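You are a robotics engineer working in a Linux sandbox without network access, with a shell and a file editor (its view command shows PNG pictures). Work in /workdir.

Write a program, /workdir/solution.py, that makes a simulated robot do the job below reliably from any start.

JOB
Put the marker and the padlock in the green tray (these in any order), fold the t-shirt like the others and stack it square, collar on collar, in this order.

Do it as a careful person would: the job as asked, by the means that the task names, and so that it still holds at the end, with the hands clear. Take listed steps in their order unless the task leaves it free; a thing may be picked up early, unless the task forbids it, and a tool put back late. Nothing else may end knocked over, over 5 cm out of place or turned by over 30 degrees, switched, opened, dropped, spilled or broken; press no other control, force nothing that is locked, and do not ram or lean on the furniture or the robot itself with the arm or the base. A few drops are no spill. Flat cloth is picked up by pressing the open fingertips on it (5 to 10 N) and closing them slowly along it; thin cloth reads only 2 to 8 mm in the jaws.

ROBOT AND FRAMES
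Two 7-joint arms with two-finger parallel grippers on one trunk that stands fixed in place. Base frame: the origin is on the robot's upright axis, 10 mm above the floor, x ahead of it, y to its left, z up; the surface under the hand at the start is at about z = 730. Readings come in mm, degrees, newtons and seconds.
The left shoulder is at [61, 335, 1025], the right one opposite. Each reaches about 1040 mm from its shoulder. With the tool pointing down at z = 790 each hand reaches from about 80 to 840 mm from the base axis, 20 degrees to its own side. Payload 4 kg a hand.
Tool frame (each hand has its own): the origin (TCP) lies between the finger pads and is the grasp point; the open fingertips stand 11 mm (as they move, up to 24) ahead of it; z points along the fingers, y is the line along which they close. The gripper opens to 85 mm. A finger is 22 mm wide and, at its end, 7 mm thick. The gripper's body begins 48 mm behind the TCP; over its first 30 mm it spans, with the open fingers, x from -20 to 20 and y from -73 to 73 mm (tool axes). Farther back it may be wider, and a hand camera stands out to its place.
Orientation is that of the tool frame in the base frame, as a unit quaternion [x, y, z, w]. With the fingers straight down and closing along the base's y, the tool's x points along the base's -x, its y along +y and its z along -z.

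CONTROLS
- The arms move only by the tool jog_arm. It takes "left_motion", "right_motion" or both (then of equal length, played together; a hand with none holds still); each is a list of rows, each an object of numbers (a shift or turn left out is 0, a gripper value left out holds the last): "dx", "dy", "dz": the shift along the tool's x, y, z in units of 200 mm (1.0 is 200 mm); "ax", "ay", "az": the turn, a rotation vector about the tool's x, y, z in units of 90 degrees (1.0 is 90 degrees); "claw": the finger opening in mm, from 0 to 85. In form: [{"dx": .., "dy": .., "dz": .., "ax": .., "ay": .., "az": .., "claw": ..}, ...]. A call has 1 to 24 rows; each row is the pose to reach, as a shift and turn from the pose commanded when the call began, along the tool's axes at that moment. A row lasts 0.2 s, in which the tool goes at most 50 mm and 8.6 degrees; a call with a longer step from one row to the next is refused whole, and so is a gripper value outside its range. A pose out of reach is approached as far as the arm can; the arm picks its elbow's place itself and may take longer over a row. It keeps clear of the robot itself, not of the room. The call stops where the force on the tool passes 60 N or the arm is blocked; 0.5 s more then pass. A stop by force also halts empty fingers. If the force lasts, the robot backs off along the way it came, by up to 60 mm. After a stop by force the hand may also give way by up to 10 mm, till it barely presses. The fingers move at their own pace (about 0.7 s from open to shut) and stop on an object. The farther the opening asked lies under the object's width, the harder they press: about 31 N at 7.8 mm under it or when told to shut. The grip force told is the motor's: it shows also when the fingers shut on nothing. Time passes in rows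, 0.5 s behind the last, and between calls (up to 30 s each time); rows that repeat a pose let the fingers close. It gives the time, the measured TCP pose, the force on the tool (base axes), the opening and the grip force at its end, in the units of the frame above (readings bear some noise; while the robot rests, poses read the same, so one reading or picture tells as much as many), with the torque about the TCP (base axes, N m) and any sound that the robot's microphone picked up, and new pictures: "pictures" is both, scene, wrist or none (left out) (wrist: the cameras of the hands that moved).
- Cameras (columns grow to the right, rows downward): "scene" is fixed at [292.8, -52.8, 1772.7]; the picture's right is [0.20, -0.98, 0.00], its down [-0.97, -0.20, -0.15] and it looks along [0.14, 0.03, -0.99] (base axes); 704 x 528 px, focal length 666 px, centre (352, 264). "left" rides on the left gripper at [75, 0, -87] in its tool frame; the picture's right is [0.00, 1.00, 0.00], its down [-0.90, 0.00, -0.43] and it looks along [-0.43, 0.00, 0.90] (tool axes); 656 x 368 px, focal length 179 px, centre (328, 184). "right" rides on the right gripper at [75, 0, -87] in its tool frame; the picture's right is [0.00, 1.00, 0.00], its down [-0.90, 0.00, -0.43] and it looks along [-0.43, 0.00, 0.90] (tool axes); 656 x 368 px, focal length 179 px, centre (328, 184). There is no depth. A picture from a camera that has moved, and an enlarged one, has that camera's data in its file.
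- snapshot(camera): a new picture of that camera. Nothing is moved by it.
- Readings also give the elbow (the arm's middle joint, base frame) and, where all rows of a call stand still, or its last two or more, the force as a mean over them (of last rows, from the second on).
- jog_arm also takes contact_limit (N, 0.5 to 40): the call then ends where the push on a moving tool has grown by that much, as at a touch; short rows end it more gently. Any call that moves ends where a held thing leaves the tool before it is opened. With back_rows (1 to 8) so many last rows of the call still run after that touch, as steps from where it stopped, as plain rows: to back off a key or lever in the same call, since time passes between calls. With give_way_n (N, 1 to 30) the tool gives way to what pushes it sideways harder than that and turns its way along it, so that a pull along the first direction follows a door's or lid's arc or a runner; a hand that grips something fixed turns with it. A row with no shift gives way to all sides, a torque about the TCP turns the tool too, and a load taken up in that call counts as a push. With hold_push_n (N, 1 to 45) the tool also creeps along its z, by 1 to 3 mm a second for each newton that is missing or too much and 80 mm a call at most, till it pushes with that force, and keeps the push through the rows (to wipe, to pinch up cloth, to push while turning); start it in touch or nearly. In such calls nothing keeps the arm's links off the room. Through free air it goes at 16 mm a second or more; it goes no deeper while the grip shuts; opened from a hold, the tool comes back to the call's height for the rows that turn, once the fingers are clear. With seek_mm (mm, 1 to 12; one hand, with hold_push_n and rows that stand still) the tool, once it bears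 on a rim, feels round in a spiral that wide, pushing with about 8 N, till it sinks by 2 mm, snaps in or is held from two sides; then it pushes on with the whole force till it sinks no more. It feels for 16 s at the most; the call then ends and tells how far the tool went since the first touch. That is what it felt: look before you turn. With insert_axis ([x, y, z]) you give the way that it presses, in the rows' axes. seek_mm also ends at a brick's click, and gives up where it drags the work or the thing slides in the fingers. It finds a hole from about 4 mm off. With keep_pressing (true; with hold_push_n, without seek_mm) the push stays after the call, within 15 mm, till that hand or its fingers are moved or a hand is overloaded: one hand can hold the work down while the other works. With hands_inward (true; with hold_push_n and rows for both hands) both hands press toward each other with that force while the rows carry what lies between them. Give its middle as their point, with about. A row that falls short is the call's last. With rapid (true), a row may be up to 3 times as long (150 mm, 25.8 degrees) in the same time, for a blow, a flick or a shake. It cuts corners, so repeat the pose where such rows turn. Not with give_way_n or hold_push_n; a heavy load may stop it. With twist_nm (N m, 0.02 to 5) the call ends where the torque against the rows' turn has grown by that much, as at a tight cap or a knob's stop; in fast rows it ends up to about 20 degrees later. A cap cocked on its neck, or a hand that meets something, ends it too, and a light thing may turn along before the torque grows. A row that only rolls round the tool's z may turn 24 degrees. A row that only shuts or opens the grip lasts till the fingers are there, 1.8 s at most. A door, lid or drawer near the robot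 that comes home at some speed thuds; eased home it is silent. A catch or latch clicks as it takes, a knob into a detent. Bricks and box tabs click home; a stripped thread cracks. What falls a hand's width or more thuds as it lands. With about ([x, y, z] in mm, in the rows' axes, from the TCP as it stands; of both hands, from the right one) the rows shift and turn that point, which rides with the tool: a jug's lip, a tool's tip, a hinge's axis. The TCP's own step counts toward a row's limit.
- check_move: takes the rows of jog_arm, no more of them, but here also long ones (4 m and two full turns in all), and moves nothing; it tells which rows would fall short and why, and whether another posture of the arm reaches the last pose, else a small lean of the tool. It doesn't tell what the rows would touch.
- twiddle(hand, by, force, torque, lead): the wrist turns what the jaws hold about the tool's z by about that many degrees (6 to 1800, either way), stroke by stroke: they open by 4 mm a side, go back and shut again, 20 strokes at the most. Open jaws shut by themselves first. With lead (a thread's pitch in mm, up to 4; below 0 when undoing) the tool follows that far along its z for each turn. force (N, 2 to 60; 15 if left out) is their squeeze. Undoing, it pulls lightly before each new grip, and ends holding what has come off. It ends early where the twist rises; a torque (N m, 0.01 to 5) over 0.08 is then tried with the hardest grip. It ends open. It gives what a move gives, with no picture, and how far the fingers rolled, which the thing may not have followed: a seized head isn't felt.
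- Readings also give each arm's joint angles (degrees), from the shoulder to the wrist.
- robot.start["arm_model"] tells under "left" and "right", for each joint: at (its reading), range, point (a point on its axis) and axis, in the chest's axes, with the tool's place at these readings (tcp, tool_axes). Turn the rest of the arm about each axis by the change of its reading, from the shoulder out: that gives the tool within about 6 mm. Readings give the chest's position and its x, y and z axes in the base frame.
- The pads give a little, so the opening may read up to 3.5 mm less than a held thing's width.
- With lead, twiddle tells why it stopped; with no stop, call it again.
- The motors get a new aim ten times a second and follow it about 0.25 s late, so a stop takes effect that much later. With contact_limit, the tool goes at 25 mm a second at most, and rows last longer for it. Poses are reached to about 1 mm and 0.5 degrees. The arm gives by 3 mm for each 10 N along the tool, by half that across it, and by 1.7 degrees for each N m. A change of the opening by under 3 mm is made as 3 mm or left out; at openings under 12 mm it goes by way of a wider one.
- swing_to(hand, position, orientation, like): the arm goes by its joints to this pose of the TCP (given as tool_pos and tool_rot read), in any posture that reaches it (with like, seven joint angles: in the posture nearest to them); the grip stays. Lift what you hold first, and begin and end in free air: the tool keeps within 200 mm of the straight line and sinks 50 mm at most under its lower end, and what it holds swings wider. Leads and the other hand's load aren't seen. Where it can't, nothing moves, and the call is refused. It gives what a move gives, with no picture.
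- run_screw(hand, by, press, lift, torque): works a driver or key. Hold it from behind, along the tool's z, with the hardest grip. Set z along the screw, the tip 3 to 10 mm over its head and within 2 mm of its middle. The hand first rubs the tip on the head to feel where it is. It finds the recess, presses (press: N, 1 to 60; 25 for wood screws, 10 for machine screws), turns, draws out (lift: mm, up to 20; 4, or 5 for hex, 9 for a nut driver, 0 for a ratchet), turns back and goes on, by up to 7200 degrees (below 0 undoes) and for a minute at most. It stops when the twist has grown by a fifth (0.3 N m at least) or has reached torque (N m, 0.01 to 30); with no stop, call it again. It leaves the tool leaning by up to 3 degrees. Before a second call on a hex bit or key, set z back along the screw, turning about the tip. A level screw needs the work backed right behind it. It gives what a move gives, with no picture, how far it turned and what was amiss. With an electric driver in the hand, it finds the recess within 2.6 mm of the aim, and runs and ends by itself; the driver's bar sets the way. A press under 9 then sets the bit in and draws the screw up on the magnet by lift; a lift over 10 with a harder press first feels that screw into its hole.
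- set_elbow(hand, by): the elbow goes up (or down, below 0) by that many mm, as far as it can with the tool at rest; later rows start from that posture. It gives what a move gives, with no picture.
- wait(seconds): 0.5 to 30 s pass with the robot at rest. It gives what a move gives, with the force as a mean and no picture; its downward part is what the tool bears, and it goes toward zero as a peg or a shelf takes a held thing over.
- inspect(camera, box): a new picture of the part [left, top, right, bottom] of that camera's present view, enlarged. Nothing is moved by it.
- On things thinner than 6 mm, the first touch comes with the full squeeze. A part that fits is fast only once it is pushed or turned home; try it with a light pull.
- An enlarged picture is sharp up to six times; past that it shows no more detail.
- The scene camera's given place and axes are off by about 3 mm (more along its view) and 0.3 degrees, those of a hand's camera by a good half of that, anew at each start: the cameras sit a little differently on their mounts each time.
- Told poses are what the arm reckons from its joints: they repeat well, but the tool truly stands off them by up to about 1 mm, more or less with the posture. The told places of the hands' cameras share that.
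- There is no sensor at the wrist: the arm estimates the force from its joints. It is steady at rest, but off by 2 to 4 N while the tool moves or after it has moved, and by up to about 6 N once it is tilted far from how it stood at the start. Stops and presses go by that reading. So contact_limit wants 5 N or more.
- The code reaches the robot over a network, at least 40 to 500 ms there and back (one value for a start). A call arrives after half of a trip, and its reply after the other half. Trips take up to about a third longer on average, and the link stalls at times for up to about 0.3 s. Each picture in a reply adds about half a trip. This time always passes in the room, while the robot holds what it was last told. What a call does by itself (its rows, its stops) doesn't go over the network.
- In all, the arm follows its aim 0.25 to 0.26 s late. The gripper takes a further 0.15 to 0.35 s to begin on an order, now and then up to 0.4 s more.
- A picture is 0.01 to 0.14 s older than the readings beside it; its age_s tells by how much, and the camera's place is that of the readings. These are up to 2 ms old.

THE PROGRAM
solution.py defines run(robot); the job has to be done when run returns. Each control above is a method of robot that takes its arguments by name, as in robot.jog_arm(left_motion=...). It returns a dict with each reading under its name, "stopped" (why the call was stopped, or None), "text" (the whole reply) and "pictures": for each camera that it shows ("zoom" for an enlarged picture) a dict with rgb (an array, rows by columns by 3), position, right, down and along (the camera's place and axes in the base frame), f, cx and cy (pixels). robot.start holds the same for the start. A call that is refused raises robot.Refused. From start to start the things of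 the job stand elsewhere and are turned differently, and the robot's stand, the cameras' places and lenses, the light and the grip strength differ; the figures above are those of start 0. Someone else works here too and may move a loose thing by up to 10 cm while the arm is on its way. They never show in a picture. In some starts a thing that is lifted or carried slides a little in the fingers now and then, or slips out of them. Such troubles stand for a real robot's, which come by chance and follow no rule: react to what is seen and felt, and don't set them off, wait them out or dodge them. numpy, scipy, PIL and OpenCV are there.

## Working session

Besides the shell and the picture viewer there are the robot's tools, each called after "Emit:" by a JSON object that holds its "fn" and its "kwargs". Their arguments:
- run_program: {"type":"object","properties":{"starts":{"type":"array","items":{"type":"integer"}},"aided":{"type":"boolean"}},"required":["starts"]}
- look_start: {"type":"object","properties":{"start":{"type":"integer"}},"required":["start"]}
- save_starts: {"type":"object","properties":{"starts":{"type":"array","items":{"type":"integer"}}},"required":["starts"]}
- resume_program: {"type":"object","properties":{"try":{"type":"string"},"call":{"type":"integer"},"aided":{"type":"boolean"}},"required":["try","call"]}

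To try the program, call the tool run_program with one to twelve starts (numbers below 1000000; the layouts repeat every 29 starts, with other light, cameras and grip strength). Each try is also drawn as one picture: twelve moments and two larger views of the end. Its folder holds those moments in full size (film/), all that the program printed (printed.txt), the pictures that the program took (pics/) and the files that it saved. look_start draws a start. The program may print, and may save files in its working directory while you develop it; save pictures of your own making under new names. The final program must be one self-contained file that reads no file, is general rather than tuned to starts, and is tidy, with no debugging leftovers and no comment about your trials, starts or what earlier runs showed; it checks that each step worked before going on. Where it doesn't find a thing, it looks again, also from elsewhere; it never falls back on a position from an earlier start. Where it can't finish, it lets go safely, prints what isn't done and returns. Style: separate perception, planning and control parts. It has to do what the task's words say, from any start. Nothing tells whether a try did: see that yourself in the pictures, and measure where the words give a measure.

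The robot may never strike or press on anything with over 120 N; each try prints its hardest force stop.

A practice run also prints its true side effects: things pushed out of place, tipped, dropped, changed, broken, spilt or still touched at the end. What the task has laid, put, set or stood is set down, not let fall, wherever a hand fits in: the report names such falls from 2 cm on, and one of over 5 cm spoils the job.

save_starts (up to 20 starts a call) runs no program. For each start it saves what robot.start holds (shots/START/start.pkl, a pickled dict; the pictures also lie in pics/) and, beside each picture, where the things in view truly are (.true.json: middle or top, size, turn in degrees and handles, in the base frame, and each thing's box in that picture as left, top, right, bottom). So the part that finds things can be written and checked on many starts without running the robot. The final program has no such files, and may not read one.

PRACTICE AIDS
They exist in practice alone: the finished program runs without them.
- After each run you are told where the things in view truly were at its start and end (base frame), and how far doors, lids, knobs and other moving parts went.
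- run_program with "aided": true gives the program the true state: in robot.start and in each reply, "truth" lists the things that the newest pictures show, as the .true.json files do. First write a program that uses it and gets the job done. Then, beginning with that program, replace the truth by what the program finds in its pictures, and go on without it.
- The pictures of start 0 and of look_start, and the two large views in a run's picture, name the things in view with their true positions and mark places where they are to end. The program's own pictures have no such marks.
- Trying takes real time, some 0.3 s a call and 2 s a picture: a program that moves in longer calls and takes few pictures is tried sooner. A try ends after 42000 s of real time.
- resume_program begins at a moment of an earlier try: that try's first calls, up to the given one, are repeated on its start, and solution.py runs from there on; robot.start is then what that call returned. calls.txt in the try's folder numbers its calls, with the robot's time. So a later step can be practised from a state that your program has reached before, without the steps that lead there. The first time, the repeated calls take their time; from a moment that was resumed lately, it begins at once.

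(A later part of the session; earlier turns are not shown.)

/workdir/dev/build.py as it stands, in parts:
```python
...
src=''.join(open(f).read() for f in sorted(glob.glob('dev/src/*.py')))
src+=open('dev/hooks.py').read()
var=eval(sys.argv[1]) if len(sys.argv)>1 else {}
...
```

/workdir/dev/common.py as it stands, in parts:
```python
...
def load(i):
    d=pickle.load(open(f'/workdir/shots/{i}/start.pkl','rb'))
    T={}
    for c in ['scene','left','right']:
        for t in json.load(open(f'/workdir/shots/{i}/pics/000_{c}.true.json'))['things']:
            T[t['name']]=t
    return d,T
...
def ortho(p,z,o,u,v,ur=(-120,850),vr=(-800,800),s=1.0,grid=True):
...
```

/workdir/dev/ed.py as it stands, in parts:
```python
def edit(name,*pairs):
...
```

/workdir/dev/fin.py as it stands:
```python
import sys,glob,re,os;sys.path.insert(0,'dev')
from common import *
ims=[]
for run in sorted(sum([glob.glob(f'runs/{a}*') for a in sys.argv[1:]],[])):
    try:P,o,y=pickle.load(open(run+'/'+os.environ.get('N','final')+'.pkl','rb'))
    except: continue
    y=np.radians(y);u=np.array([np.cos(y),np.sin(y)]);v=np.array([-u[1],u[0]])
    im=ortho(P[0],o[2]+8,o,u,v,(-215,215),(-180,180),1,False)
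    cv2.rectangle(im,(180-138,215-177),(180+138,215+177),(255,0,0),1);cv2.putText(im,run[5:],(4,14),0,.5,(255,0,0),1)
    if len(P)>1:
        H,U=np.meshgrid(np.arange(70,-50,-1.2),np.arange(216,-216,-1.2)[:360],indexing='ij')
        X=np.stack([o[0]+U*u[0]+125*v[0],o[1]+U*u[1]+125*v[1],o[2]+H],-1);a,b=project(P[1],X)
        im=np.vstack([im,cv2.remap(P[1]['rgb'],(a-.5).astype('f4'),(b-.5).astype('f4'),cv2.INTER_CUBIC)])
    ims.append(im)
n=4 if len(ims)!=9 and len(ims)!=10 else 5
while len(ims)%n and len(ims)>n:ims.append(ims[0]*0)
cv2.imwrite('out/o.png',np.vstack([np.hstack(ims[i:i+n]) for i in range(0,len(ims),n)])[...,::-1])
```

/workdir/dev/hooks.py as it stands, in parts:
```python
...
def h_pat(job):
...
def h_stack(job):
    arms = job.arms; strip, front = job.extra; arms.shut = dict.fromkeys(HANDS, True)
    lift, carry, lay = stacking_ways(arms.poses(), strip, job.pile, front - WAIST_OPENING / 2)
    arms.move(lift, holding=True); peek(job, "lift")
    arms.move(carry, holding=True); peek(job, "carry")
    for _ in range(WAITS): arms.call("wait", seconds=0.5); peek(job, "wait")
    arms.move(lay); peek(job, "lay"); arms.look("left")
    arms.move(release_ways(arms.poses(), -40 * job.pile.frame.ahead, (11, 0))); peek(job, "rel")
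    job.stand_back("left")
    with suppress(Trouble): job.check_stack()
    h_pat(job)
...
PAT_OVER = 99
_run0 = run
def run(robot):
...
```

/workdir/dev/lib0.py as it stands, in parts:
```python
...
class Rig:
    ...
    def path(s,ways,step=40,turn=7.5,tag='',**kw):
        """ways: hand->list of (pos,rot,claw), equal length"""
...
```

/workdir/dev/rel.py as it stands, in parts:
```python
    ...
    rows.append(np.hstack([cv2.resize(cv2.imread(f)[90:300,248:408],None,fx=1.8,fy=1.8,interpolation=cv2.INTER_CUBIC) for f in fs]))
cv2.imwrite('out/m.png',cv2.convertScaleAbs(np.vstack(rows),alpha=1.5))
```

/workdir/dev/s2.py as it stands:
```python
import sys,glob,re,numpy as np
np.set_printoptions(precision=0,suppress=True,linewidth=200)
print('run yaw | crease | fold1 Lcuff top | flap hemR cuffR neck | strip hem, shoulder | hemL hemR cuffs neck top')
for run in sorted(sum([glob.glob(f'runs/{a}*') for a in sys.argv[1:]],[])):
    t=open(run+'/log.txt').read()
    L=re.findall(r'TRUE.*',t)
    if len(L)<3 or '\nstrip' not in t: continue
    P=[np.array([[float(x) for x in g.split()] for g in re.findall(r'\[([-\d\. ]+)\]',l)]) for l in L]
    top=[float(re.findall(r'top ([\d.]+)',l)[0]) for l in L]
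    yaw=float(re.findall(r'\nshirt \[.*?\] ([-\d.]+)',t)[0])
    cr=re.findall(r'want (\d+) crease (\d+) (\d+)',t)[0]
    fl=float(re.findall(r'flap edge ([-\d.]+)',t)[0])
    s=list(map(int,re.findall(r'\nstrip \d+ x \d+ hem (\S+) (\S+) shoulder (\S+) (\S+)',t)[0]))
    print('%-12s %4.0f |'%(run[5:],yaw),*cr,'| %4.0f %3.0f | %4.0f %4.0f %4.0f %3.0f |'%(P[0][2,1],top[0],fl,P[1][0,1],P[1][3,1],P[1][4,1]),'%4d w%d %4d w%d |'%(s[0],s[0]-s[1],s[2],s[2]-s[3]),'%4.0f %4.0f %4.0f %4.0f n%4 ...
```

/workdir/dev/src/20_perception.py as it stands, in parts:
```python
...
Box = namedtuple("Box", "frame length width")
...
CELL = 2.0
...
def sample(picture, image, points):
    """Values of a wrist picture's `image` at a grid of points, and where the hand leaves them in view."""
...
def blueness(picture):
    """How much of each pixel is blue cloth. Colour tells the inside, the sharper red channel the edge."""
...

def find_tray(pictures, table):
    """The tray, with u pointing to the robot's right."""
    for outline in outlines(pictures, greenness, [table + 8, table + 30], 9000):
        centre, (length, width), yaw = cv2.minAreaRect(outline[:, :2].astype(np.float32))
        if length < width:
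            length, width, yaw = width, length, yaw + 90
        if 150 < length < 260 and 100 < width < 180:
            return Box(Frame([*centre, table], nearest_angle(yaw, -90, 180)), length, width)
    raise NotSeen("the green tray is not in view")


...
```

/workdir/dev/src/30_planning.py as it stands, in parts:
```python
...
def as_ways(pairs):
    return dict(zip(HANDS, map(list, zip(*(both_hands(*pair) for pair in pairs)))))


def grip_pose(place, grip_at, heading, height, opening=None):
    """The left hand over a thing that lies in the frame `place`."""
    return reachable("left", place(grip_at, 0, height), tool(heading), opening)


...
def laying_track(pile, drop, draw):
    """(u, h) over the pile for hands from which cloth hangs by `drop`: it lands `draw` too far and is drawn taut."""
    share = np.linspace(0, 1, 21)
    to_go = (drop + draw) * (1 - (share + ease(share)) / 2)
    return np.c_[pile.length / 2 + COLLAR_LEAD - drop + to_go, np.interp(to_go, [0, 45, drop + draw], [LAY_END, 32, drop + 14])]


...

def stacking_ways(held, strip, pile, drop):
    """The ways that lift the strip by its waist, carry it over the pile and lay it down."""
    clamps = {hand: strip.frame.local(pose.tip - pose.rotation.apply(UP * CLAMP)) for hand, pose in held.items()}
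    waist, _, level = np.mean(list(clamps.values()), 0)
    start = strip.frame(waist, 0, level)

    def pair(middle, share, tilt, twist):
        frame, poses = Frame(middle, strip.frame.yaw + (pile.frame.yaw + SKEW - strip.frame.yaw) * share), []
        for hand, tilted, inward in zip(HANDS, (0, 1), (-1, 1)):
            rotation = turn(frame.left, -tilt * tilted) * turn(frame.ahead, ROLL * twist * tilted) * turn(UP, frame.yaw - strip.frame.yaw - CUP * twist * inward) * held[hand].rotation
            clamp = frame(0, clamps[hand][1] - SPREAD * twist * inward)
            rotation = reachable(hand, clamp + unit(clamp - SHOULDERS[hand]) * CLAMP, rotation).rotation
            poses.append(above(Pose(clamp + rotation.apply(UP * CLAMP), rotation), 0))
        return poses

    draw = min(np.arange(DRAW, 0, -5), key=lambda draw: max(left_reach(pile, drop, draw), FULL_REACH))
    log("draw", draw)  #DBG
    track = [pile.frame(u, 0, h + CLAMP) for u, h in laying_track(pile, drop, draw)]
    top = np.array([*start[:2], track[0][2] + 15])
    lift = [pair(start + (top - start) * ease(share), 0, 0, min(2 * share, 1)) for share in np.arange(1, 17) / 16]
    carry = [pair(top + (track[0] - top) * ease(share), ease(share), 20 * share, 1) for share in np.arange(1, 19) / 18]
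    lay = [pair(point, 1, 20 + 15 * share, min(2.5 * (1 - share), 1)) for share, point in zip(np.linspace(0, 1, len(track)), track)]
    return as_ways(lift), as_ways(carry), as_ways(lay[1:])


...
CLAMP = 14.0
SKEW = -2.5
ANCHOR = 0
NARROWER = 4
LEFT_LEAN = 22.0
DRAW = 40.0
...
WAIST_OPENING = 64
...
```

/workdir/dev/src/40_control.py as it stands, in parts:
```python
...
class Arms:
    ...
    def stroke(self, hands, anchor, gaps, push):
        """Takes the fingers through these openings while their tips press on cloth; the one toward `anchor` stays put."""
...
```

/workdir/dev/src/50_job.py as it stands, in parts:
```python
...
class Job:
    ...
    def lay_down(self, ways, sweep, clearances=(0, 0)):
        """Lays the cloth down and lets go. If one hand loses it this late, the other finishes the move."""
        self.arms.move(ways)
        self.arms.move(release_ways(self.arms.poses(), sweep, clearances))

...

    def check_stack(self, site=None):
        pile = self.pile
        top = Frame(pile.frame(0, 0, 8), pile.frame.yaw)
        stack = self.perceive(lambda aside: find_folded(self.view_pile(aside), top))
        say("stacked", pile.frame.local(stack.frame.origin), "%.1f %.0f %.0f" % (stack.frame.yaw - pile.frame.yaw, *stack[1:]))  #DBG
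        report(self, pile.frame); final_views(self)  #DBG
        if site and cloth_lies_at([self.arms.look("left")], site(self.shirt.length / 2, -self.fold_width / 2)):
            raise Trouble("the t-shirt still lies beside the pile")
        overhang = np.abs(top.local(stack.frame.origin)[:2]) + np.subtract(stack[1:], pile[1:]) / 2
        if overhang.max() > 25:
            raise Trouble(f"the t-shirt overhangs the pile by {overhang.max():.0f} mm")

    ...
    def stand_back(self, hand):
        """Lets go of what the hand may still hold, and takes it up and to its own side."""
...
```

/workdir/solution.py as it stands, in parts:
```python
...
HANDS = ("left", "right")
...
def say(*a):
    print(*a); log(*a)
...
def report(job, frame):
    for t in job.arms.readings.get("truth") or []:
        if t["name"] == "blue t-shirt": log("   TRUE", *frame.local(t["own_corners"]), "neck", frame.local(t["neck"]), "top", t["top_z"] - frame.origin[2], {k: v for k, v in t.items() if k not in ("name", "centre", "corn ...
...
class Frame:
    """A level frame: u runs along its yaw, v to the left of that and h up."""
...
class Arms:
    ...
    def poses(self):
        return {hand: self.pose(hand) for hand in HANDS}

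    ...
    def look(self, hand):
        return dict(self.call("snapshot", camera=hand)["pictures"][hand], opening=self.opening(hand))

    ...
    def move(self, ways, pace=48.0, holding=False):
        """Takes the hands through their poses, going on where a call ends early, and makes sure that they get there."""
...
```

Emit:
{"fn": "run_program", "kwargs": {"starts": [82,104,111,89,90,112,110,114,99,91,46,36], "aided": true}}

```text
start 82: the program ran to its end; ended at 226 s after 114 calls; force stops 0; side effects: none; picture: runs/030_start82/film.png
truly, at the start (base frame, mm): marker middle [443.0, 327.0, 740.0], turned -138.0 degrees; finds top [562.0, 257.0, 734.0], turned -95.0 degrees; padlock middle [343.0, 341.0, 738.0], turned -38.0 degrees; blue t-shirt middle [661.0, -144.0, 732.0], its own corners (two of the hem, then the upper outer ends) [[273.0, -358.0, 732.0], [318.0, 137.0, 732.0], [876.0, 200.0, 732.0], [810.0, -521.0, 732.0]], the middle of its top edge [973.0, -172.0, 732.0], 100% lying open; green tray middle [562.0, 257.0, 745.0], turned -95.0 degrees
truly, at the end (base frame, mm): marker middle [540.0, 277.0, 744.0], turned -95.0 degrees; finds top [562.0, 257.0, 734.0], turned -95.0 degrees; padlock middle [573.0, 218.0, 742.0], turned -5.0 degrees; blue t-shirt middle [418.0, -565.0, 784.0], its own corners (two of the hem, then the upper outer ends) [[545.0, -550.0, 786.0], [573.0, -641.0, 775.0], [495.0, -523.0, 794.0], [499.0, -597.0, 775.0]], the middle of its top edge [592.0, -570.0, 771.0], 26% lying open; folded blue t-shirt middle [423.0, -561.0, 760.0], turned -93.0 degrees; folded blue t-shirt middle [437.0, -561.0, 739.0], turned -94.0 degrees; green tray middle [562.0, 257.0, 745.0], turned -95.0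 degrees
pinch [4.4, 4.4] [13. 13.]
want 136 crease 143 133
pinch [3.7, 3.7] [14. 15.]
flap edge 47.6
strip 693 x 258 hem -6 -265 shoulder -3 -261
pinch [8.5, 8.1] [10. 12.]
stacked [8. 0. 8.] -0.4 362 267
over [  2. 127.] [  8. 115.] ends 7 12

start 104: the program ran to its end; ended at 248 s after 113 calls; force stops 0; side effects: none; picture: runs/030_start104/film.png
truly, at the start (base frame, mm): marker middle [328.0, 239.0, 743.0], turned 13.0 degrees; finds top [493.0, 263.0, 737.0], turned -91.0 degrees; padlock middle [359.0, 375.0, 741.0], turned -24.0 degrees; blue t-shirt middle [625.0, -128.0, 736.0], its own corners (two of the hem, then the upper outer ends) [[255.0, -374.0, 735.0], [260.0, 124.0, 735.0], [810.0, 232.0, 735.0], [803.0, -492.0, 735.0]], the middle of its top edge [938.0, -131.0, 735.0], 100% lying open; green tray middle [493.0, 263.0, 748.0], turned -91.0 degrees
truly, at the end (base frame, mm): marker middle [470.0, 254.0, 747.0], turned -90.0 degrees; finds top [493.0, 263.0, 737.0], turned -91.0 degrees; padlock middle [508.0, 308.0, 745.0], turned 0.0 degrees; blue t-shirt middle [400.0, -571.0, 787.0], its own corners (two of the hem, then the upper outer ends) [[531.0, -545.0, 783.0], [558.0, -643.0, 781.0], [477.0, -543.0, 802.0], [482.0, -552.0, 785.0]], the middle of its top edge [577.0, -570.0, 774.0], 27% lying open; folded blue t-shirt middle [411.0, -573.0, 763.0], turned -90.0 degrees; folded blue t-shirt middle [428.0, -578.0, 742.0], turned -92.0 degrees; green tray middle [493.0, 263.0, 748.0], turned -91.0 degrees
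pinch [4.4, 3.6] [15. 13.]
want 135 crease 141 135
pinch [3.2, 2.8] [15. 15.]
flap edge 37.2
strip 693 x 268 hem -4 -272 shoulder -5 -273
pinch [9.2, 7.6] [13. 11.]
stacked [5. 3. 8.] 0.7 359 272
over [ 6. 65.] [  9. 126.] ends 5 12

start 111: the program ran to its end; ended at 258 s after 117 calls; force stops 0; side effects: none; picture: runs/030_start111/film.png
truly, at the start (base frame, mm): marker middle [443.0, 327.0, 750.0], turned -138.0 degrees; finds top [562.0, 257.0, 745.0], turned -95.0 degrees; padlock middle [343.0, 341.0, 749.0], turned -38.0 degrees; blue t-shirt middle [661.0, -143.0, 743.0], its own corners (two of the hem, then the upper outer ends) [[273.0, -358.0, 743.0], [318.0, 138.0, 743.0], [875.0, 201.0, 742.0], [810.0, -520.0, 742.0]], the middle of its top edge [973.0, -172.0, 743.0], 100% lying open; green tray middle [562.0, 257.0, 756.0], turned -95.0 degrees
truly, at the end (base frame, mm): marker middle [544.0, 275.0, 754.0], turned -95.0 degrees; finds top [563.0, 257.0, 745.0], turned -95.0 degrees; padlock middle [576.0, 218.0, 753.0], turned -6.0 degrees; blue t-shirt middle [409.0, -552.0, 794.0], its own corners (two of the hem, then the upper outer ends) [[539.0, -559.0, 782.0], [546.0, -609.0, 796.0], [492.0, -534.0, 810.0], [520.0, -569.0, 807.0]], the middle of its top edge [577.0, -580.0, 782.0], 27% lying open; folded blue t-shirt middle [413.0, -558.0, 770.0], turned -97.0 degrees; folded blue t-shirt middle [429.0, -565.0, 750.0], turned -99.0 degrees; green tray middle [563.0, 257.0, 756.0], turned -95.0 degrees
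pinch [4.3, 3.6] [14. 11.]
want 137 crease 143 133
pinch [3.2, 2.9] [15. 17.]
flap edge 49.1
strip 693 x 262 hem -7 -274 shoulder -6 -263
pinch [7.9, 7.9] [12. 10.]
stacked [8. 7. 8.] 2.5 362 280
over [23. 95.] [  6. 103.] ends 2 11

start 89: the program ran to its end; ended at 230 s after 109 calls; force stops 0; side effects: none; picture: runs/030_start89/film.png
truly, at the start (base frame, mm): marker middle [364.0, -14.0, 746.0], turned 15.0 degrees; finds top [543.0, 91.0, 740.0], turned -84.0 degrees; padlock middle [404.0, 234.0, 744.0], turned 116.0 degrees; blue t-shirt middle [717.0, -283.0, 738.0], its own corners (two of the hem, then the upper outer ends) [[377.0, -568.0, 738.0], [326.0, -73.0, 738.0], [861.0, 96.0, 738.0], [935.0, -625.0, 737.0]], the middle of its top edge [1028.0, -251.0, 738.0], 100% lying open; green tray middle [543.0, 91.0, 751.0], turned -84.0 degrees
truly, at the end (base frame, mm): marker middle [520.0, 77.0, 750.0], turned -84.0 degrees; finds top [543.0, 91.0, 740.0], turned -84.0 degrees; padlock middle [552.0, 134.0, 748.0], turned 6.0 degrees; blue t-shirt middle [552.0, -740.0, 790.0], its own corners (two of the hem, then the upper outer ends) [[677.0, -695.0, 777.0], [708.0, -768.0, 781.0], [622.0, -686.0, 810.0], [626.0, -761.0, 781.0]], the middle of its top edge [721.0, -734.0, 777.0], 26% lying open; folded blue t-shirt middle [558.0, -742.0, 765.0], turned -87.0 degrees; folded blue t-shirt middle [576.0, -754.0, 745.0], turned -90.0 degrees; green tray middle [543.0, 91.0, 751.0], turned -84.0 degrees
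pinch [4.4, 3.7] [12. 13.]
want 137 crease 139 139
pinch [3.2, 3.2] [14. 17.]
flap edge 41.1
strip 698 x 261 hem -15 -277 shoulder -2 -262
pinch [8.5, 6.9] [ 9. 11.]
stacked [ 6. -1.  8.] 0.5 358 272
over [  3. 109.] [ 10. 118.] ends 1 10

start 90: the program ran to its end; ended at 278 s after 118 calls; force stops 0; side effects: none; picture: runs/030_start90/film.png
truly, at the start (base frame, mm): marker middle [382.0, 4.0, 744.0], turned 7.0 degrees; finds top [581.0, 47.0, 739.0], turned -97.0 degrees; padlock middle [512.0, 231.0, 743.0], turned 52.0 degrees; blue t-shirt middle [668.0, -356.0, 737.0], its own corners (two of the hem, then the upper outer ends) [[273.0, -559.0, 736.0], [333.0, -65.0, 736.0], [892.0, -18.0, 736.0], [805.0, -737.0, 736.0]], the middle of its top edge [979.0, -394.0, 736.0], 100% lying open; green tray middle [581.0, 47.0, 750.0], turned -97.0 degrees
truly, at the end (base frame, mm): marker middle [624.0, 28.0, 748.0], turned -97.0 degrees; finds top [580.0, 47.0, 739.0], turned -97.0 degrees; padlock middle [570.0, 91.0, 747.0], turned -7.0 degrees; blue t-shirt middle [407.0, -776.0, 788.0], its own corners (two of the hem, then the upper outer ends) [[537.0, -785.0, 781.0], [560.0, -857.0, 780.0], [498.0, -762.0, 804.0], [485.0, -794.0, 779.0]], the middle of its top edge [583.0, -802.0, 775.0], 27% lying open; folded blue t-shirt middle [418.0, -771.0, 764.0], turned -97.0 degrees; folded blue t-shirt middle [431.0, -789.0, 744.0], turned -98.0 degrees; green tray middle [580.0, 47.0, 750.0], turned -97.0 degrees
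Trying again: the jaws read 0.0 mm, which is not the padlock.
pinch [3.7, 4.0] [11. 10.]
want 136 crease 140 129
pinch [3.7, 3.1] [13. 11.]
flap edge 41.5
strip 690 x 259 hem -24 -280 shoulder -10 -275
pinch [7.8, 6.8] [11. 10.]
stacked [ 5. -0.  8.] 0.2 361 278
over [  4. 103.] [  8. 117.] ends 8 11

start 112: the program ran to its end; ended at 236 s after 109 calls; force stops 0; side effects: none; picture: runs/030_start112/film.png
truly, at the start (base frame, mm): marker middle [520.0, 277.0, 752.0], turned 140.0 degrees; finds top [624.0, 110.0, 746.0], turned -95.0 degrees; padlock middle [477.0, 64.0, 750.0], turned -129.0 degrees; blue t-shirt middle [722.0, -291.0, 744.0], its own corners (two of the hem, then the upper outer ends) [[333.0, -504.0, 744.0], [380.0, -9.0, 744.0], [937.0, 52.0, 744.0], [869.0, -669.0, 743.0]], the middle of its top edge [1034.0, -321.0, 744.0], 100% lying open; green tray middle [624.0, 110.0, 757.0], turned -95.0 degrees
truly, at the end (base frame, mm): marker middle [599.0, 124.0, 756.0], turned 85.0 degrees; finds top [624.0, 110.0, 746.0], turned -95.0 degrees; padlock middle [633.0, 68.0, 754.0], turned 175.0 degrees; blue t-shirt middle [484.0, -698.0, 797.0], its own corners (two of the hem, then the upper outer ends) [[632.0, -668.0, 783.0], [628.0, -738.0, 789.0], [571.0, -673.0, 820.0], [578.0, -725.0, 809.0]], the middle of its top edge [657.0, -703.0, 783.0], 28% lying open; folded blue t-shirt middle [492.0, -704.0, 771.0], turned -93.0 degrees; folded blue t-shirt middle [506.0, -704.0, 751.0], turned -95.0 degrees; green tray middle [624.0, 110.0, 757.0], turned -95.0 degrees
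pinch [4.3, 3.6] [12. 16.]
want 137 crease 139 143
pinch [3.6, 2.4] [13. 19.]
flap edge 32.9
strip 695 x 272 hem -10 -286 shoulder -6 -273
pinch [8.4, 7.1] [11. 11.]
stacked [5. 7. 8.] 2.9 360 279
over [ 24. 117.] [  8. 103.] ends 10 11

start 110: the program ran to its end; ended at 215 s after 113 calls; force stops 0; side effects: none; picture: runs/030_start110/film.png
truly, at the start (base frame, mm): marker middle [306.0, 391.0, 742.0], turned 48.0 degrees; finds top [519.0, 281.0, 736.0], turned -86.0 degrees; padlock middle [400.0, 233.0, 740.0], turned -106.0 degrees; blue t-shirt middle [679.0, -99.0, 734.0], its own corners (two of the hem, then the upper outer ends) [[328.0, -371.0, 734.0], [296.0, 125.0, 734.0], [838.0, 274.0, 734.0], [884.0, -449.0, 734.0]], the middle of its top edge [991.0, -79.0, 734.0], 100% lying open; green tray middle [519.0, 281.0, 747.0], turned -86.0 degrees
truly, at the end (base frame, mm): marker middle [500.0, 293.0, 746.0], turned -86.0 degrees; finds top [521.0, 281.0, 736.0], turned -86.0 degrees; padlock middle [541.0, 243.0, 744.0], turned -177.0 degrees; blue t-shirt middle [498.0, -539.0, 786.0], its own corners (two of the hem, then the upper outer ends) [[626.0, -523.0, 778.0], [678.0, -602.0, 776.0], [566.0, -492.0, 805.0], [594.0, -536.0, 785.0]], the middle of its top edge [674.0, -517.0, 773.0], 27% lying open; folded blue t-shirt middle [507.0, -541.0, 762.0], turned -83.0 degrees; folded blue t-shirt middle [523.0, -539.0, 741.0], turned -85.0 degrees; green tray middle [521.0, 281.0, 747.0], turned -86.0 degrees
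pinch [4.5, 3.5] [13. 15.]
want 137 crease 139 137
pinch [3.5, 3.2] [15. 18.]
flap edge 41.9
strip 688 x 266 hem -16 -283 shoulder -3 -268
pinch [6.4, 7.7] [11. 12.]
stacked [6. 4. 8.] 1.2 363 274
over [ 14. 134.] [  7. 116.] ends 7 12

start 114: the program ran to its end; ended at 234 s after 113 calls; force stops 0; side effects: none; picture: runs/030_start114/film.png
truly, at the start (base frame, mm): marker middle [333.0, 241.0, 753.0], turned -25.0 degrees; finds top [502.0, 266.0, 747.0], turned -93.0 degrees; padlock middle [332.0, 390.0, 751.0], turned 74.0 degrees; blue t-shirt middle [614.0, -132.0, 745.0], its own corners (two of the hem, then the upper outer ends) [[233.0, -359.0, 745.0], [262.0, 138.0, 745.0], [817.0, 219.0, 745.0], [775.0, -504.0, 744.0]], the middle of its top edge [926.0, -150.0, 745.0], 100% lying open; green tray middle [502.0, 266.0, 758.0], turned -93.0 degrees
truly, at the end (base frame, mm): marker middle [477.0, 255.0, 757.0], turned -93.0 degrees; finds top [502.0, 266.0, 747.0], turned -93.0 degrees; padlock middle [519.0, 308.0, 755.0], turned -4.0 degrees; blue t-shirt middle [378.0, -561.0, 796.0], its own corners (two of the hem, then the upper outer ends) [[510.0, -545.0, 789.0], [516.0, -597.0, 797.0], [457.0, -525.0, 817.0], [459.0, -588.0, 789.0]], the middle of its top edge [555.0, -570.0, 784.0], 26% lying open; folded blue t-shirt middle [390.0, -560.0, 772.0], turned -92.0 degrees; folded blue t-shirt middle [406.0, -564.0, 752.0], turned -94.0 degrees; green tray middle [502.0, 266.0, 758.0], turned -93.0 degrees
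pinch [4.1, 3.7] [14. 10.]
want 136 crease 141 130
pinch [3.7, 3.1] [14. 11.]
flap edge 46.9
strip 694 x 261 hem -9 -272 shoulder -8 -266
pinch [7.5, 8.2] [13. 12.]
stacked [-0.  1.  8.] -0.1 374 266
over [  2. 132.] [  8. 104.] ends 23 10

start 99: the program ran to its end; ended at 257 s after 109 calls; force stops 0; side effects: none; picture: runs/030_start99/film.png
truly, at the start (base frame, mm): marker middle [387.0, 86.0, 751.0], turned -10.0 degrees; finds top [530.0, 196.0, 745.0], turned -86.0 degrees; padlock middle [394.0, 204.0, 749.0], turned 47.0 degrees; blue t-shirt middle [692.0, -183.0, 744.0], its own corners (two of the hem, then the upper outer ends) [[342.0, -457.0, 743.0], [308.0, 40.0, 743.0], [849.0, 190.0, 743.0], [898.0, -532.0, 743.0]], the middle of its top edge [1004.0, -162.0, 743.0], 100% lying open; green tray middle [530.0, 196.0, 756.0], turned -86.0 degrees
truly, at the end (base frame, mm): marker middle [507.0, 183.0, 755.0], turned -86.0 degrees; finds top [530.0, 196.0, 745.0], turned -86.0 degrees; padlock middle [541.0, 244.0, 753.0], turned 4.0 degrees; blue t-shirt middle [521.0, -618.0, 796.0], its own corners (two of the hem, then the upper outer ends) [[654.0, -561.0, 784.0], [684.0, -653.0, 788.0], [595.0, -568.0, 802.0], [605.0, -680.0, 800.0]], the middle of its top edge [687.0, -596.0, 782.0], 26% lying open; folded blue t-shirt middle [525.0, -621.0, 771.0], turned -84.0 degrees; folded blue t-shirt middle [540.0, -617.0, 750.0], turned -86.0 degrees; green tray middle [530.0, 196.0, 756.0], turned -86.0 degrees
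pinch [3.6, 4.0] [13. 12.]
want 136 crease 140 145
pinch [3.6, 2.0] [14. 15.]
flap edge 40.2
strip 696 x 264 hem -11 -283 shoulder -2 -256
pinch [7.6, 6.8] [11. 11.]
stacked [6. 3. 8.] 1.3 357 271
over [14. 81.] [  7. 130.] ends 8 10

start 91: the program ran to its end; ended at 237 s after 109 calls; force stops 0; side effects: none; picture: runs/030_start91/film.png
truly, at the start (base frame, mm): marker middle [391.0, 90.0, 744.0], turned 2.0 degrees; finds top [548.0, 136.0, 738.0], turned -92.0 degrees; padlock middle [430.0, 198.0, 742.0], turned 48.0 degrees; blue t-shirt middle [667.0, -259.0, 736.0], its own corners (two of the hem, then the upper outer ends) [[290.0, -493.0, 736.0], [310.0, 4.0, 736.0], [864.0, 95.0, 736.0], [834.0, -629.0, 735.0]], the middle of its top edge [980.0, -273.0, 736.0], 100% lying open; green tray middle [548.0, 136.0, 749.0], turned -92.0 degrees
truly, at the end (base frame, mm): marker middle [526.0, 124.0, 748.0], turned -93.0 degrees; finds top [548.0, 136.0, 738.0], turned -92.0 degrees; padlock middle [566.0, 180.0, 746.0], turned -2.0 degrees; blue t-shirt middle [445.0, -701.0, 788.0], its own corners (two of the hem, then the upper outer ends) [[582.0, -677.0, 786.0], [599.0, -778.0, 787.0], [517.0, -664.0, 809.0], [524.0, -706.0, 795.0]], the middle of its top edge [622.0, -707.0, 775.0], 27% lying open; folded blue t-shirt middle [453.0, -697.0, 763.0], turned -90.0 degrees; folded blue t-shirt middle [468.0, -695.0, 743.0], turned -92.0 degrees; green tray middle [548.0, 136.0, 749.0], turned -92.0 degrees
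pinch [4.0, 4.0] [13. 14.]
want 137 crease 137 130
pinch [4.0, 3.3] [14. 18.]
flap edge 35.8
strip 692 x 280 hem 0 -282 shoulder 2 -276
pinch [8.4, 7.3] [11. 11.]
stacked [ 8. -3.  8.] -0.0 357 277
over [  6. 130.] [  8. 117.] ends 1 12

start 46: the program ran to its end; ended at 238 s after 121 calls; force stops 0; side effects: none; picture: runs/030_start46/film.png
truly, at the start (base frame, mm): marker middle [327.0, 240.0, 757.0], turned 13.0 degrees; finds top [493.0, 263.0, 752.0], turned -91.0 degrees; padlock middle [359.0, 375.0, 756.0], turned -24.0 degrees; blue t-shirt middle [625.0, -128.0, 750.0], its own corners (two of the hem, then the upper outer ends) [[255.0, -374.0, 749.0], [260.0, 124.0, 749.0], [810.0, 232.0, 749.0], [803.0, -492.0, 749.0]], the middle of its top edge [938.0, -131.0, 749.0], 100% lying open; green tray middle [493.0, 263.0, 763.0], turned -91.0 degrees
truly, at the end (base frame, mm): marker middle [522.0, 248.0, 761.0], turned -94.0 degrees; finds top [493.0, 263.0, 752.0], turned -91.0 degrees; padlock middle [477.0, 305.0, 760.0], turned 0.0 degrees; blue t-shirt middle [397.0, -575.0, 802.0], its own corners (two of the hem, then the upper outer ends) [[516.0, -540.0, 794.0], [546.0, -610.0, 792.0], [492.0, -563.0, 806.0], [465.0, -571.0, 793.0]], the middle of its top edge [578.0, -572.0, 788.0], 27% lying open; folded blue t-shirt middle [412.0, -574.0, 777.0], turned -88.0 degrees; folded blue t-shirt middle [428.0, -574.0, 757.0], turned -90.0 degrees; green tray middle [493.0, 263.0, 763.0], turned -91.0 degrees
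Trying again: the jaws read 0.0 mm, which is not the padlock.
pinch [4.3, 3.2] [13. 12.]
want 136 crease 143 129
pinch [4.1, 3.2] [16. 16.]
flap edge 48.7
strip 691 x 263 hem -4 -271 shoulder -8 -267
pinch [7.5, 8.4] [12. 13.]
stacked [-3.  0.  8.] -0.2 373 267
over [ 2. 85.] [  8. 124.] ends 29 10

start 36: the program ran to its end; ended at 265 s after 110 calls; force stops 0; side effects: none; picture: runs/030_start36/film.png
truly, at the start (base frame, mm): marker middle [364.0, 250.0, 751.0], turned 7.0 degrees; finds top [531.0, 302.0, 745.0], turned -86.0 degrees; padlock middle [401.0, 337.0, 749.0], turned 138.0 degrees; blue t-shirt middle [691.0, -78.0, 743.0], its own corners (two of the hem, then the upper outer ends) [[341.0, -350.0, 743.0], [308.0, 146.0, 743.0], [850.0, 295.0, 743.0], [897.0, -428.0, 743.0]], the middle of its top edge [1004.0, -58.0, 743.0], 100% lying open; green tray middle [531.0, 302.0, 756.0], turned -86.0 degrees
truly, at the end (base frame, mm): marker middle [504.0, 283.0, 755.0], turned -87.0 degrees; finds top [530.0, 302.0, 745.0], turned -87.0 degrees; padlock middle [539.0, 340.0, 753.0], turned -177.0 degrees; blue t-shirt middle [508.0, -527.0, 794.0], its own corners (two of the hem, then the upper outer ends) [[633.0, -495.0, 791.0], [666.0, -581.0, 792.0], [588.0, -489.0, 808.0], [592.0, -541.0, 785.0]], the middle of its top edge [684.0, -524.0, 782.0], 27% lying open; folded blue t-shirt middle [516.0, -526.0, 771.0], turned -86.0 degrees; folded blue t-shirt middle [533.0, -526.0, 750.0], turned -88.0 degrees; green tray middle [530.0, 302.0, 756.0], turned -87.0 degrees
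pinch [4.1, 3.7] [14. 18.]
want 137 crease 138 126
pinch [3.7, 3.1] [15. 22.]
flap edge 37.9
strip 694 x 267 hem -13 -284 shoulder -9 -272
pinch [8.5, 7.5] [15. 11.]
stacked [5. 1. 8.] -0.1 362 276
over [ 13. 119.] [  7. 105.] ends 6 11
```

```bash
cd /workdir && python dev/fin.py 030; grep -c "stroke.*stopped" runs/029*/log.txt runs/030*/log.txt | grep -v ":0"
```

```text
runs/030_start82/log.txt:1
```

View /workdir/out/o.png

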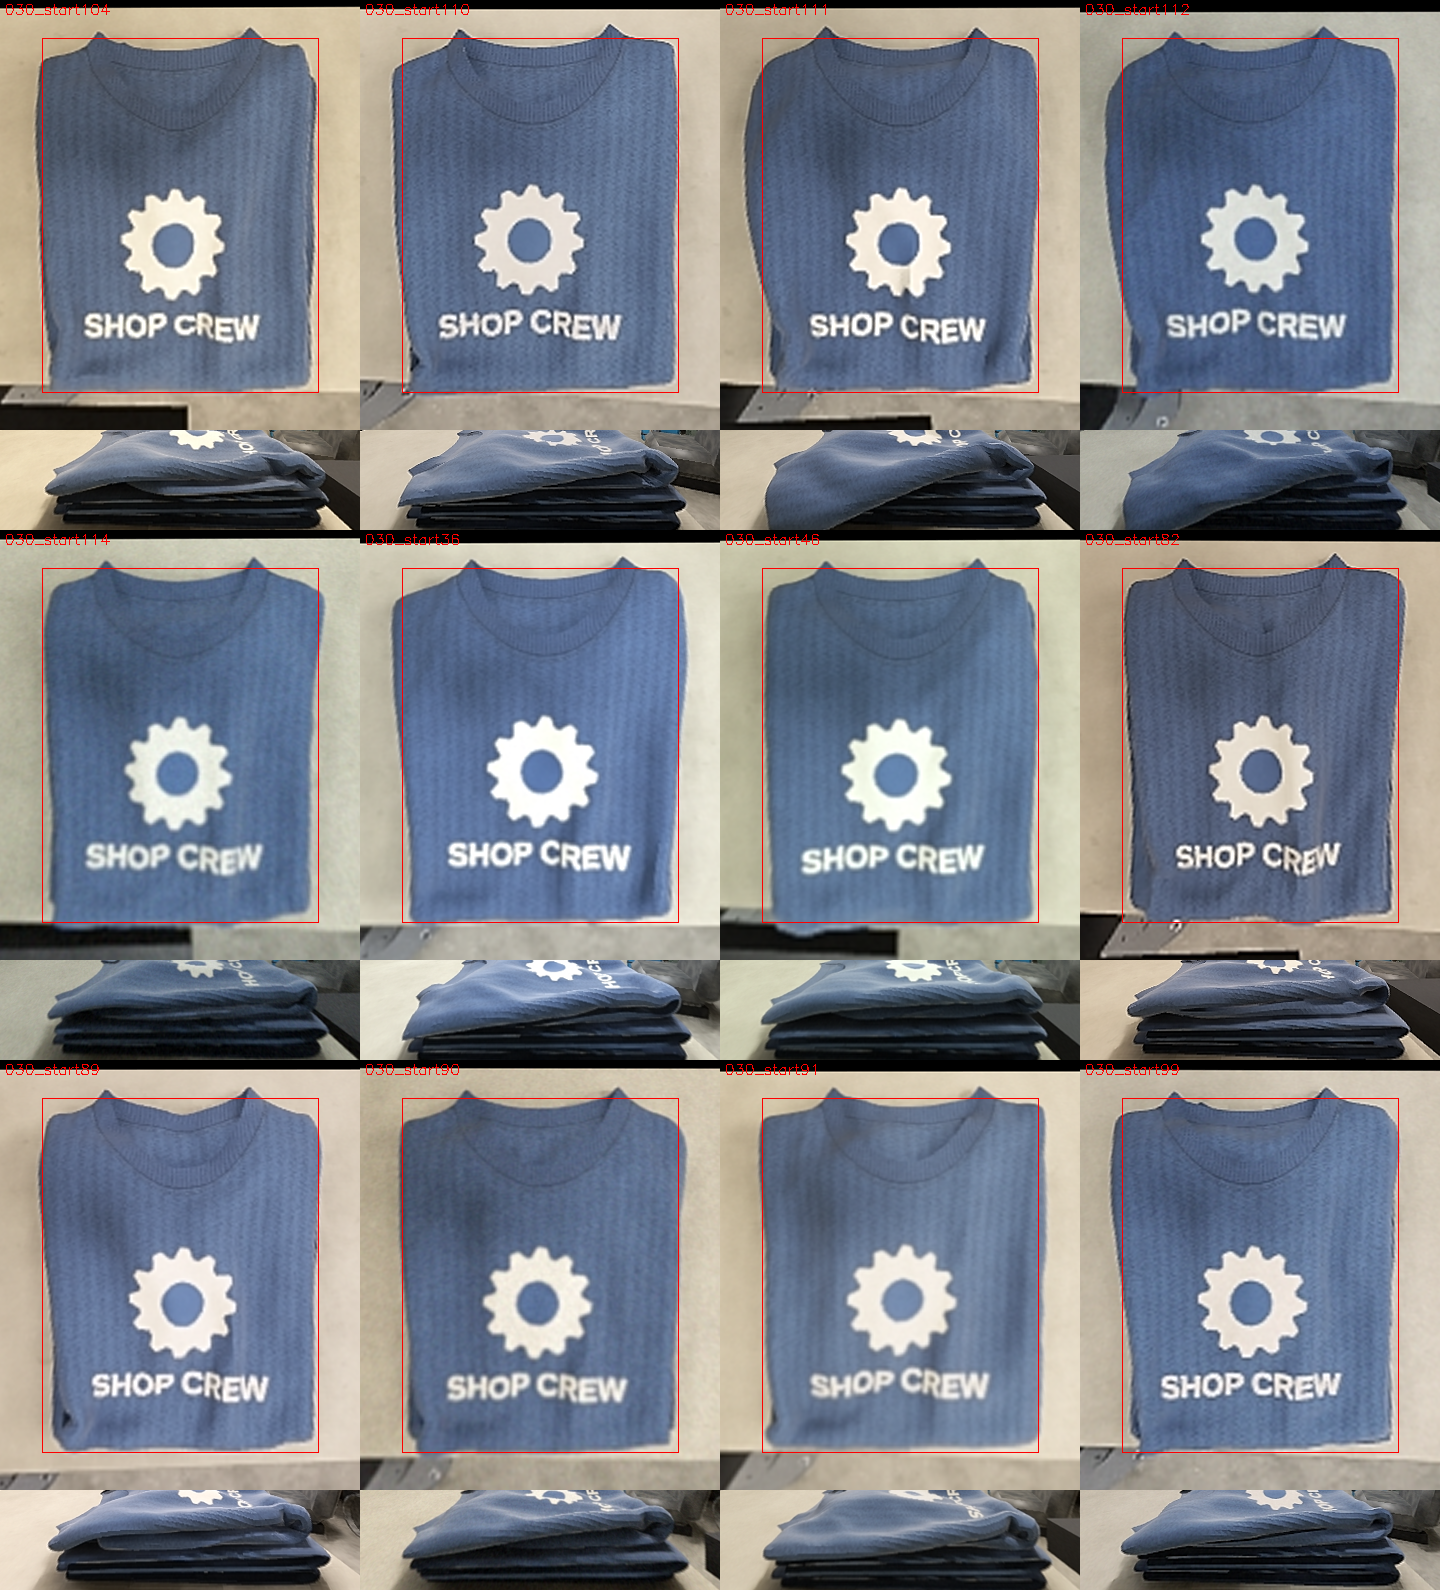

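```bash
cd /workdir && cat > dev/mid.py <<'E'
import sys,glob,re,os;sys.path.insert(0,'dev')
from common import *
ims=[]
for run in sys.argv[1:]:
    P,o,y,(L,W)=pickle.load(open(f'runs/{run}/mid.pkl','rb'))
    y=np.radians(y);u=np.array([np.cos(y),np.sin(y)]);v=np.array([-u[1],u[0]]);col=[]
    for p in P:
        im=ortho(p,o[2],o,u,v,(-120,216),(-210,210),1.5,False)
        cv2.rectangle(im,(int((210-W/2)/1.5),int((216-L/2)/1.5)),(int((210+W/2)/1.5),400),(255,0,0),1);cv2.putText(im,run,(4,14),0,.5,(255,0,0),1);col.append(im)
    ims.append(np.vstack(col))
cv2.imwrite('out/m.png',np.hstack(ims)[...,::-1])
E
python dev/mid.py 030_start111 030_start112 030_start110 030_start114 030_start91; python dev/s2.py 029 030; grep "stroke.*stopped" -A4 runs/030_start82/log.txt | sed 's/ q\[[^]]*\]//g' | cut -c1-260
```

```text
run yaw | crease | fold1 Lcuff top | flap hemR cuffR neck | strip hem, shoulder | hemL hemR cuffs neck top
029_start39     1 | 136 137 135 |  -63  36 |   45  -67 -185  74 |   -4 w275  -10 w256 |   23  -59   49  -95 n  -8  19 | hang [251.  17.  48.] end [164.  -7.]
029_start68     1 | 137 143 132 |  -68  34 |   36  -84 -187  73 |   -7 w265  -14 w258 |    4  -64   54  -89 n  -7  19 | hang [290.  10.  52.] end [166.   0.]
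030_start104   -0 | 135 141 135 |  -43  41 |   37  -83 -197  73 |   -4 w268   -5 w268 |   19  -74   61  -91 n  -3  19 | hang [318.  18.  55.] end [167.   5.]
030_start110    4 | 137 139 137 |  -70  39 |   42  -72 -187  70 |  -16 w267   -3 w265 |   15  -66   45  -97 n  -8  24 | hang [301.  24.  49.] end [172.   4.]
030_start111   -5 | 137 143 133 |  -71  35 |   49  -72 -180  75 |   -7 w267   -6 w257 |    8  -56   54  -94 n -11  19 | hang [290.  -4.  42.] end [165.  -2.]
030_start112   -5 | 137 139 143 |  -57  32 |   33  -82 -194  73 |  -10 w276   -6 w267 |   27  -73   67  -88 n  -3  22 | hang [287.  16.  42.] end [165.   9.]
030_start114   -3 | 136 141 130 |  -51  39 |   47  -71 -185  71 |   -9 w263   -8 w258 |    8  -58   53  -97 n  -4  18 | hang [290.  -3.  47.] end [166.  -1.]
030_start36     4 | 137 138 126 |  -53  40 |   38  -73 -182  72 |  -13 w271   -9 w263 |   28  -60   42  -83 n -16  18 | hang [300.  -1.  45.] end [169.  -7.]
030_start46     0 | 136 143 129 |  -32  39 |   49  -69 -184  73 |   -4 w267   -8 w259 |   12  -53   59  -95 n  -1  19 | hang [306.  27.  48.] end [172.   0.]
030_start82    -5 | 136 143 133 |  -57  32 |   48  -74 -187  70 |   -6 w259   -3 w258 |    0  -61   48 -101 n  -1  18 | hang [234.  20.  47.] end [170.   1.]
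030_start89     6 | 137 139 139 |  -62  30 |   41  -73 -189  69 |  -15 w262   -2 w260 |    8  -58   50  -99 n  -1  18 | hang [235.  23.  62.] end [160.   5.]
030_start90    -7 | 136 140 129 |  -29  47 |   42  -74 -178  68 |  -24 w256  -10 w265 |    8  -51   57  -87 n  -6  21 | hang [312.  18.  59.] end [170.  -1.]
030_start91    -2 | 137 137 130 |  -72  39 |   36  -78 -182  67 |    0 w282    2 w278 |   34  -62   40  -68 n -13  22 | hang [298.  16.  50.] end [169.  -7.]
030_start99     4 | 136 140 145 |  -57  34 |   40  -77 -199  76 |  -11 w272   -2 w254 |   11  -56   44 -108 n  -1  20 | hang [271.  19.  48.] end [163.   6.]
74 stroke<pinch<take_cloth<stack<<lambda><p 20 t=148.1 wall 1261 stopped in row 12 (left hand): the held thing left the tool; the commanded pose is now the measured one l[639. -71. 736.] F[-0.  2.  0.] w43.2 r[ 629. -200.  734.] F[-0. -1.  2.] w34.7
    ! stopped in row 12 (left hand): the held thing left the tool; the commanded pose is now the measured one
75 stroke<pinch<take_cloth<stack<<lambda><p 13 t=156.7 wall 1660  l[641. -78. 737.] F[-2.  2. 10.] w8.5 r[ 630. -198.  735.] F[-2. -0. 10.] w8.7
76 stroke<pinch<take_cloth<stack<<lambda><p 1 t=157.5 wall 1702  l[638. -75. 741.] F[ 0.  1. -2.] w8.5 r[ 629. -200.  742.] F[-0.  0. -1.] w8.1
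pinch [8.5, 8.1] [10. 12.]
```

View /workdir/out/m.png

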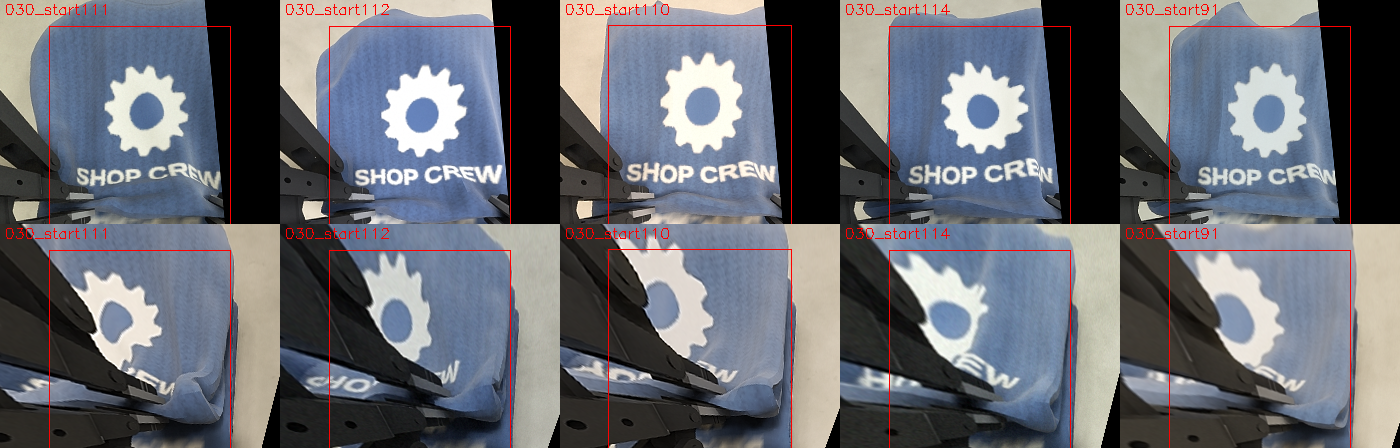

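```bash
cd /workdir && cp -r dev/src dev/src030 && python - <<'E'
import sys;sys.path.insert(0,'dev')
from ed import edit
edit('20_perception.py',
('def find_tray(','''def find_overhang(picture, pile, side):
    """How far cloth passes the left (1) or right (-1) side of the pile at the shoulders."""
    outward = np.arange(-30, 70, CELL)
    u, v = np.meshgrid(pile.length * np.linspace(0.2, 0.38, 20), side * (pile.width / 2 + outward), indexing="ij")
    cloth = sample(picture, blueness(picture), pile.frame(u, v))[0] > 0.5
    return max(outward[0] + CELL * np.percentile(np.cumprod(cloth, axis=1).sum(axis=1), 75), 0.0)


def find_tray('''))
edit('30_planning.py',
('def stacking_ways(held, strip, pile, drop):\n    """The ways that lift the strip by its waist, carry it over the pile and lay it down."""',
 'def stacking_ways(held, strip, pile, drop, aside):\n    """The ways that lift the strip by its waist, carry it over the pile, land its collar `aside` to the left and lower the rest."""'),
('    track = [pile.frame(u, 0, h + CLAMP) for u, h in laying_track(pile, drop, draw)]\n',
 '    along, heights = laying_track(pile, drop, draw).T\n    track = pile.frame(along, aside * np.interp(along, [along[-1], pile.length / 4], [0, 1]), heights + CLAMP)\n'),
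('    return as_ways(lift), as_ways(carry), as_ways(lay[1:])','    return as_ways(lift), as_ways(carry), as_ways(lay[:-4]), as_ways(lay[-4:])'),
('def grip_pose(','''def backward(ways):
    return {hand: poses[::-1] for hand, poses in ways.items()}


def grip_pose('''),
('SKEW = -2.5\n','SKEW = -2.5\nASIDE = 0.0\nRELAY = 12\n'))
edit('50_job.py',
('        lift, carry, lay = stacking_ways(arms.poses()','    def check_stack(','''        self.lay_on_pile(strip, front - WAIST_OPENING / 2)

    def lay_on_pile(self, strip, drop):
        """Lays the held strip on the pile; if its shoulders land off to one side, it is raised and aimed anew."""
        arms, held = self.arms, self.arms.poses()
        *approach, landing, lowering = stacking_ways(held, strip, self.pile, drop, ASIDE)
        for ways in approach:
            arms.move(ways, holding=True)
            arms.look("left"); arms.look("right"); report(self, self.pile.frame)  #DBG
        arms.move(landing)
        left, right = (find_overhang(arms.look(hand), self.pile, side) for hand, side in zip(HANDS, (1, -1)))
        say("landed %.0f %.0f" % (left, right))  #DBG
        if abs(left - right) > RELAY and all(map(arms.holds_something, HANDS)):
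            arms.move(backward(landing))
            landing, lowering = stacking_ways(held, strip, self.pile, drop, ASIDE + 0.6 * (right - left))[2:]
            arms.move(landing)
            say("landed again", [find_overhang(arms.look(hand), self.pile, side) for hand, side in zip(HANDS, (1, -1))])  #DBG
        self.lay_down(lowering, -(WAIST_OPENING / 2 + 8) * self.pile.frame.ahead, (17, 0))

'''))
s=open('dev/hooks.py').read()
s=s.replace('_run0 = run','''def h_lay(job):
    strip, front = job.extra; job.arms.shut = dict.fromkeys(HANDS, True); job.pile_shift = 0.0
    job.lay_on_pile(strip, front - WAIST_OPENING / 2)
    job.stand_back("left")
    with suppress(Trouble): job.check_stack()
    h_pat(job)
_run0 = run''')
open('dev/hooks.py','w').write(s)
E
python dev/build.py; mkdir -p /tmp/w && cd /tmp/w && python - <<'E'
import sys,glob,pickle,re;sys.path.insert(0,'/workdir')
import solution as S
for r in sorted(glob.glob('/workdir/runs/0[23][90]_*/mid.pkl')):
    P,o,y,(L,W)=pickle.load(open(r,'rb'));pile=S.Box(S.Frame(o,y),L,W)
    print(r[14:-8],[round(S.find_overhang(p,pile,s)) for p,s in zip(P,(1,-1))],re.findall('over.*',open(r[:-7]+'printed.txt').read())[0])
E
cd /workdir; python dev/rs.py 030_start111 "dict(HOOK='h_lay')"; tail -n1 -q runs/030_start112/states.txt | cut -c1-10
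```

```text
029_start39 [4, 0] over [ 3. 80.] [  7. 129.] ends 11 7
029_start68 [6, 8] over [ 3. 87.] [  8. 134.] ends 8 10
030_start104 [6, 0] over [ 6. 65.] [  9. 126.] ends 5 12
030_start110 [14, 2] over [ 14. 134.] [  7. 116.] ends 7 12
030_start111 [30, 10] over [23. 95.] [  6. 103.] ends 2 11
030_start112 [22, 10] over [ 24. 117.] [  8. 103.] ends 10 11
030_start114 [4, 10] over [  2. 132.] [  8. 104.] ends 23 10
030_start36 [10, 4] over [ 13. 119.] [  7. 105.] ends 6 11
030_start46 [10, 8] over [ 2. 85.] [  8. 124.] ends 29 10
030_start82 [0, 2] over [  2. 127.] [  8. 115.] ends 7 12
030_start89 [2, 0] over [  3. 109.] [ 10. 118.] ends 1 10
030_start90 [8, 0] over [  4. 103.] [  8. 117.] ends 8 11
030_start91 [0, 0] over [  6. 130.] [  8. 117.] ends 1 12
030_start99 [10, 12] over [14. 81.] [  7. 130.] ends 8 10
call 75
75 stack d
```

```bash
cd /workdir && python - <<'E'
import sys;sys.path.insert(0,'dev')
from ed import edit
edit('50_job.py',
('        if abs(left - right) > RELAY and','        miss = max(left, -right, key=abs)\n        if abs(miss) > RELAY and'),
('ASIDE + 0.6 * (right - left))','ASIDE - np.clip(miss / 2, -16, 16))'))
edit('30_planning.py',('RELAY = 12','RELAY = 16'))
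E
python dev/rs.py 030_start111 "dict(HOOK='h_lay')"
```

```text
call 75
```

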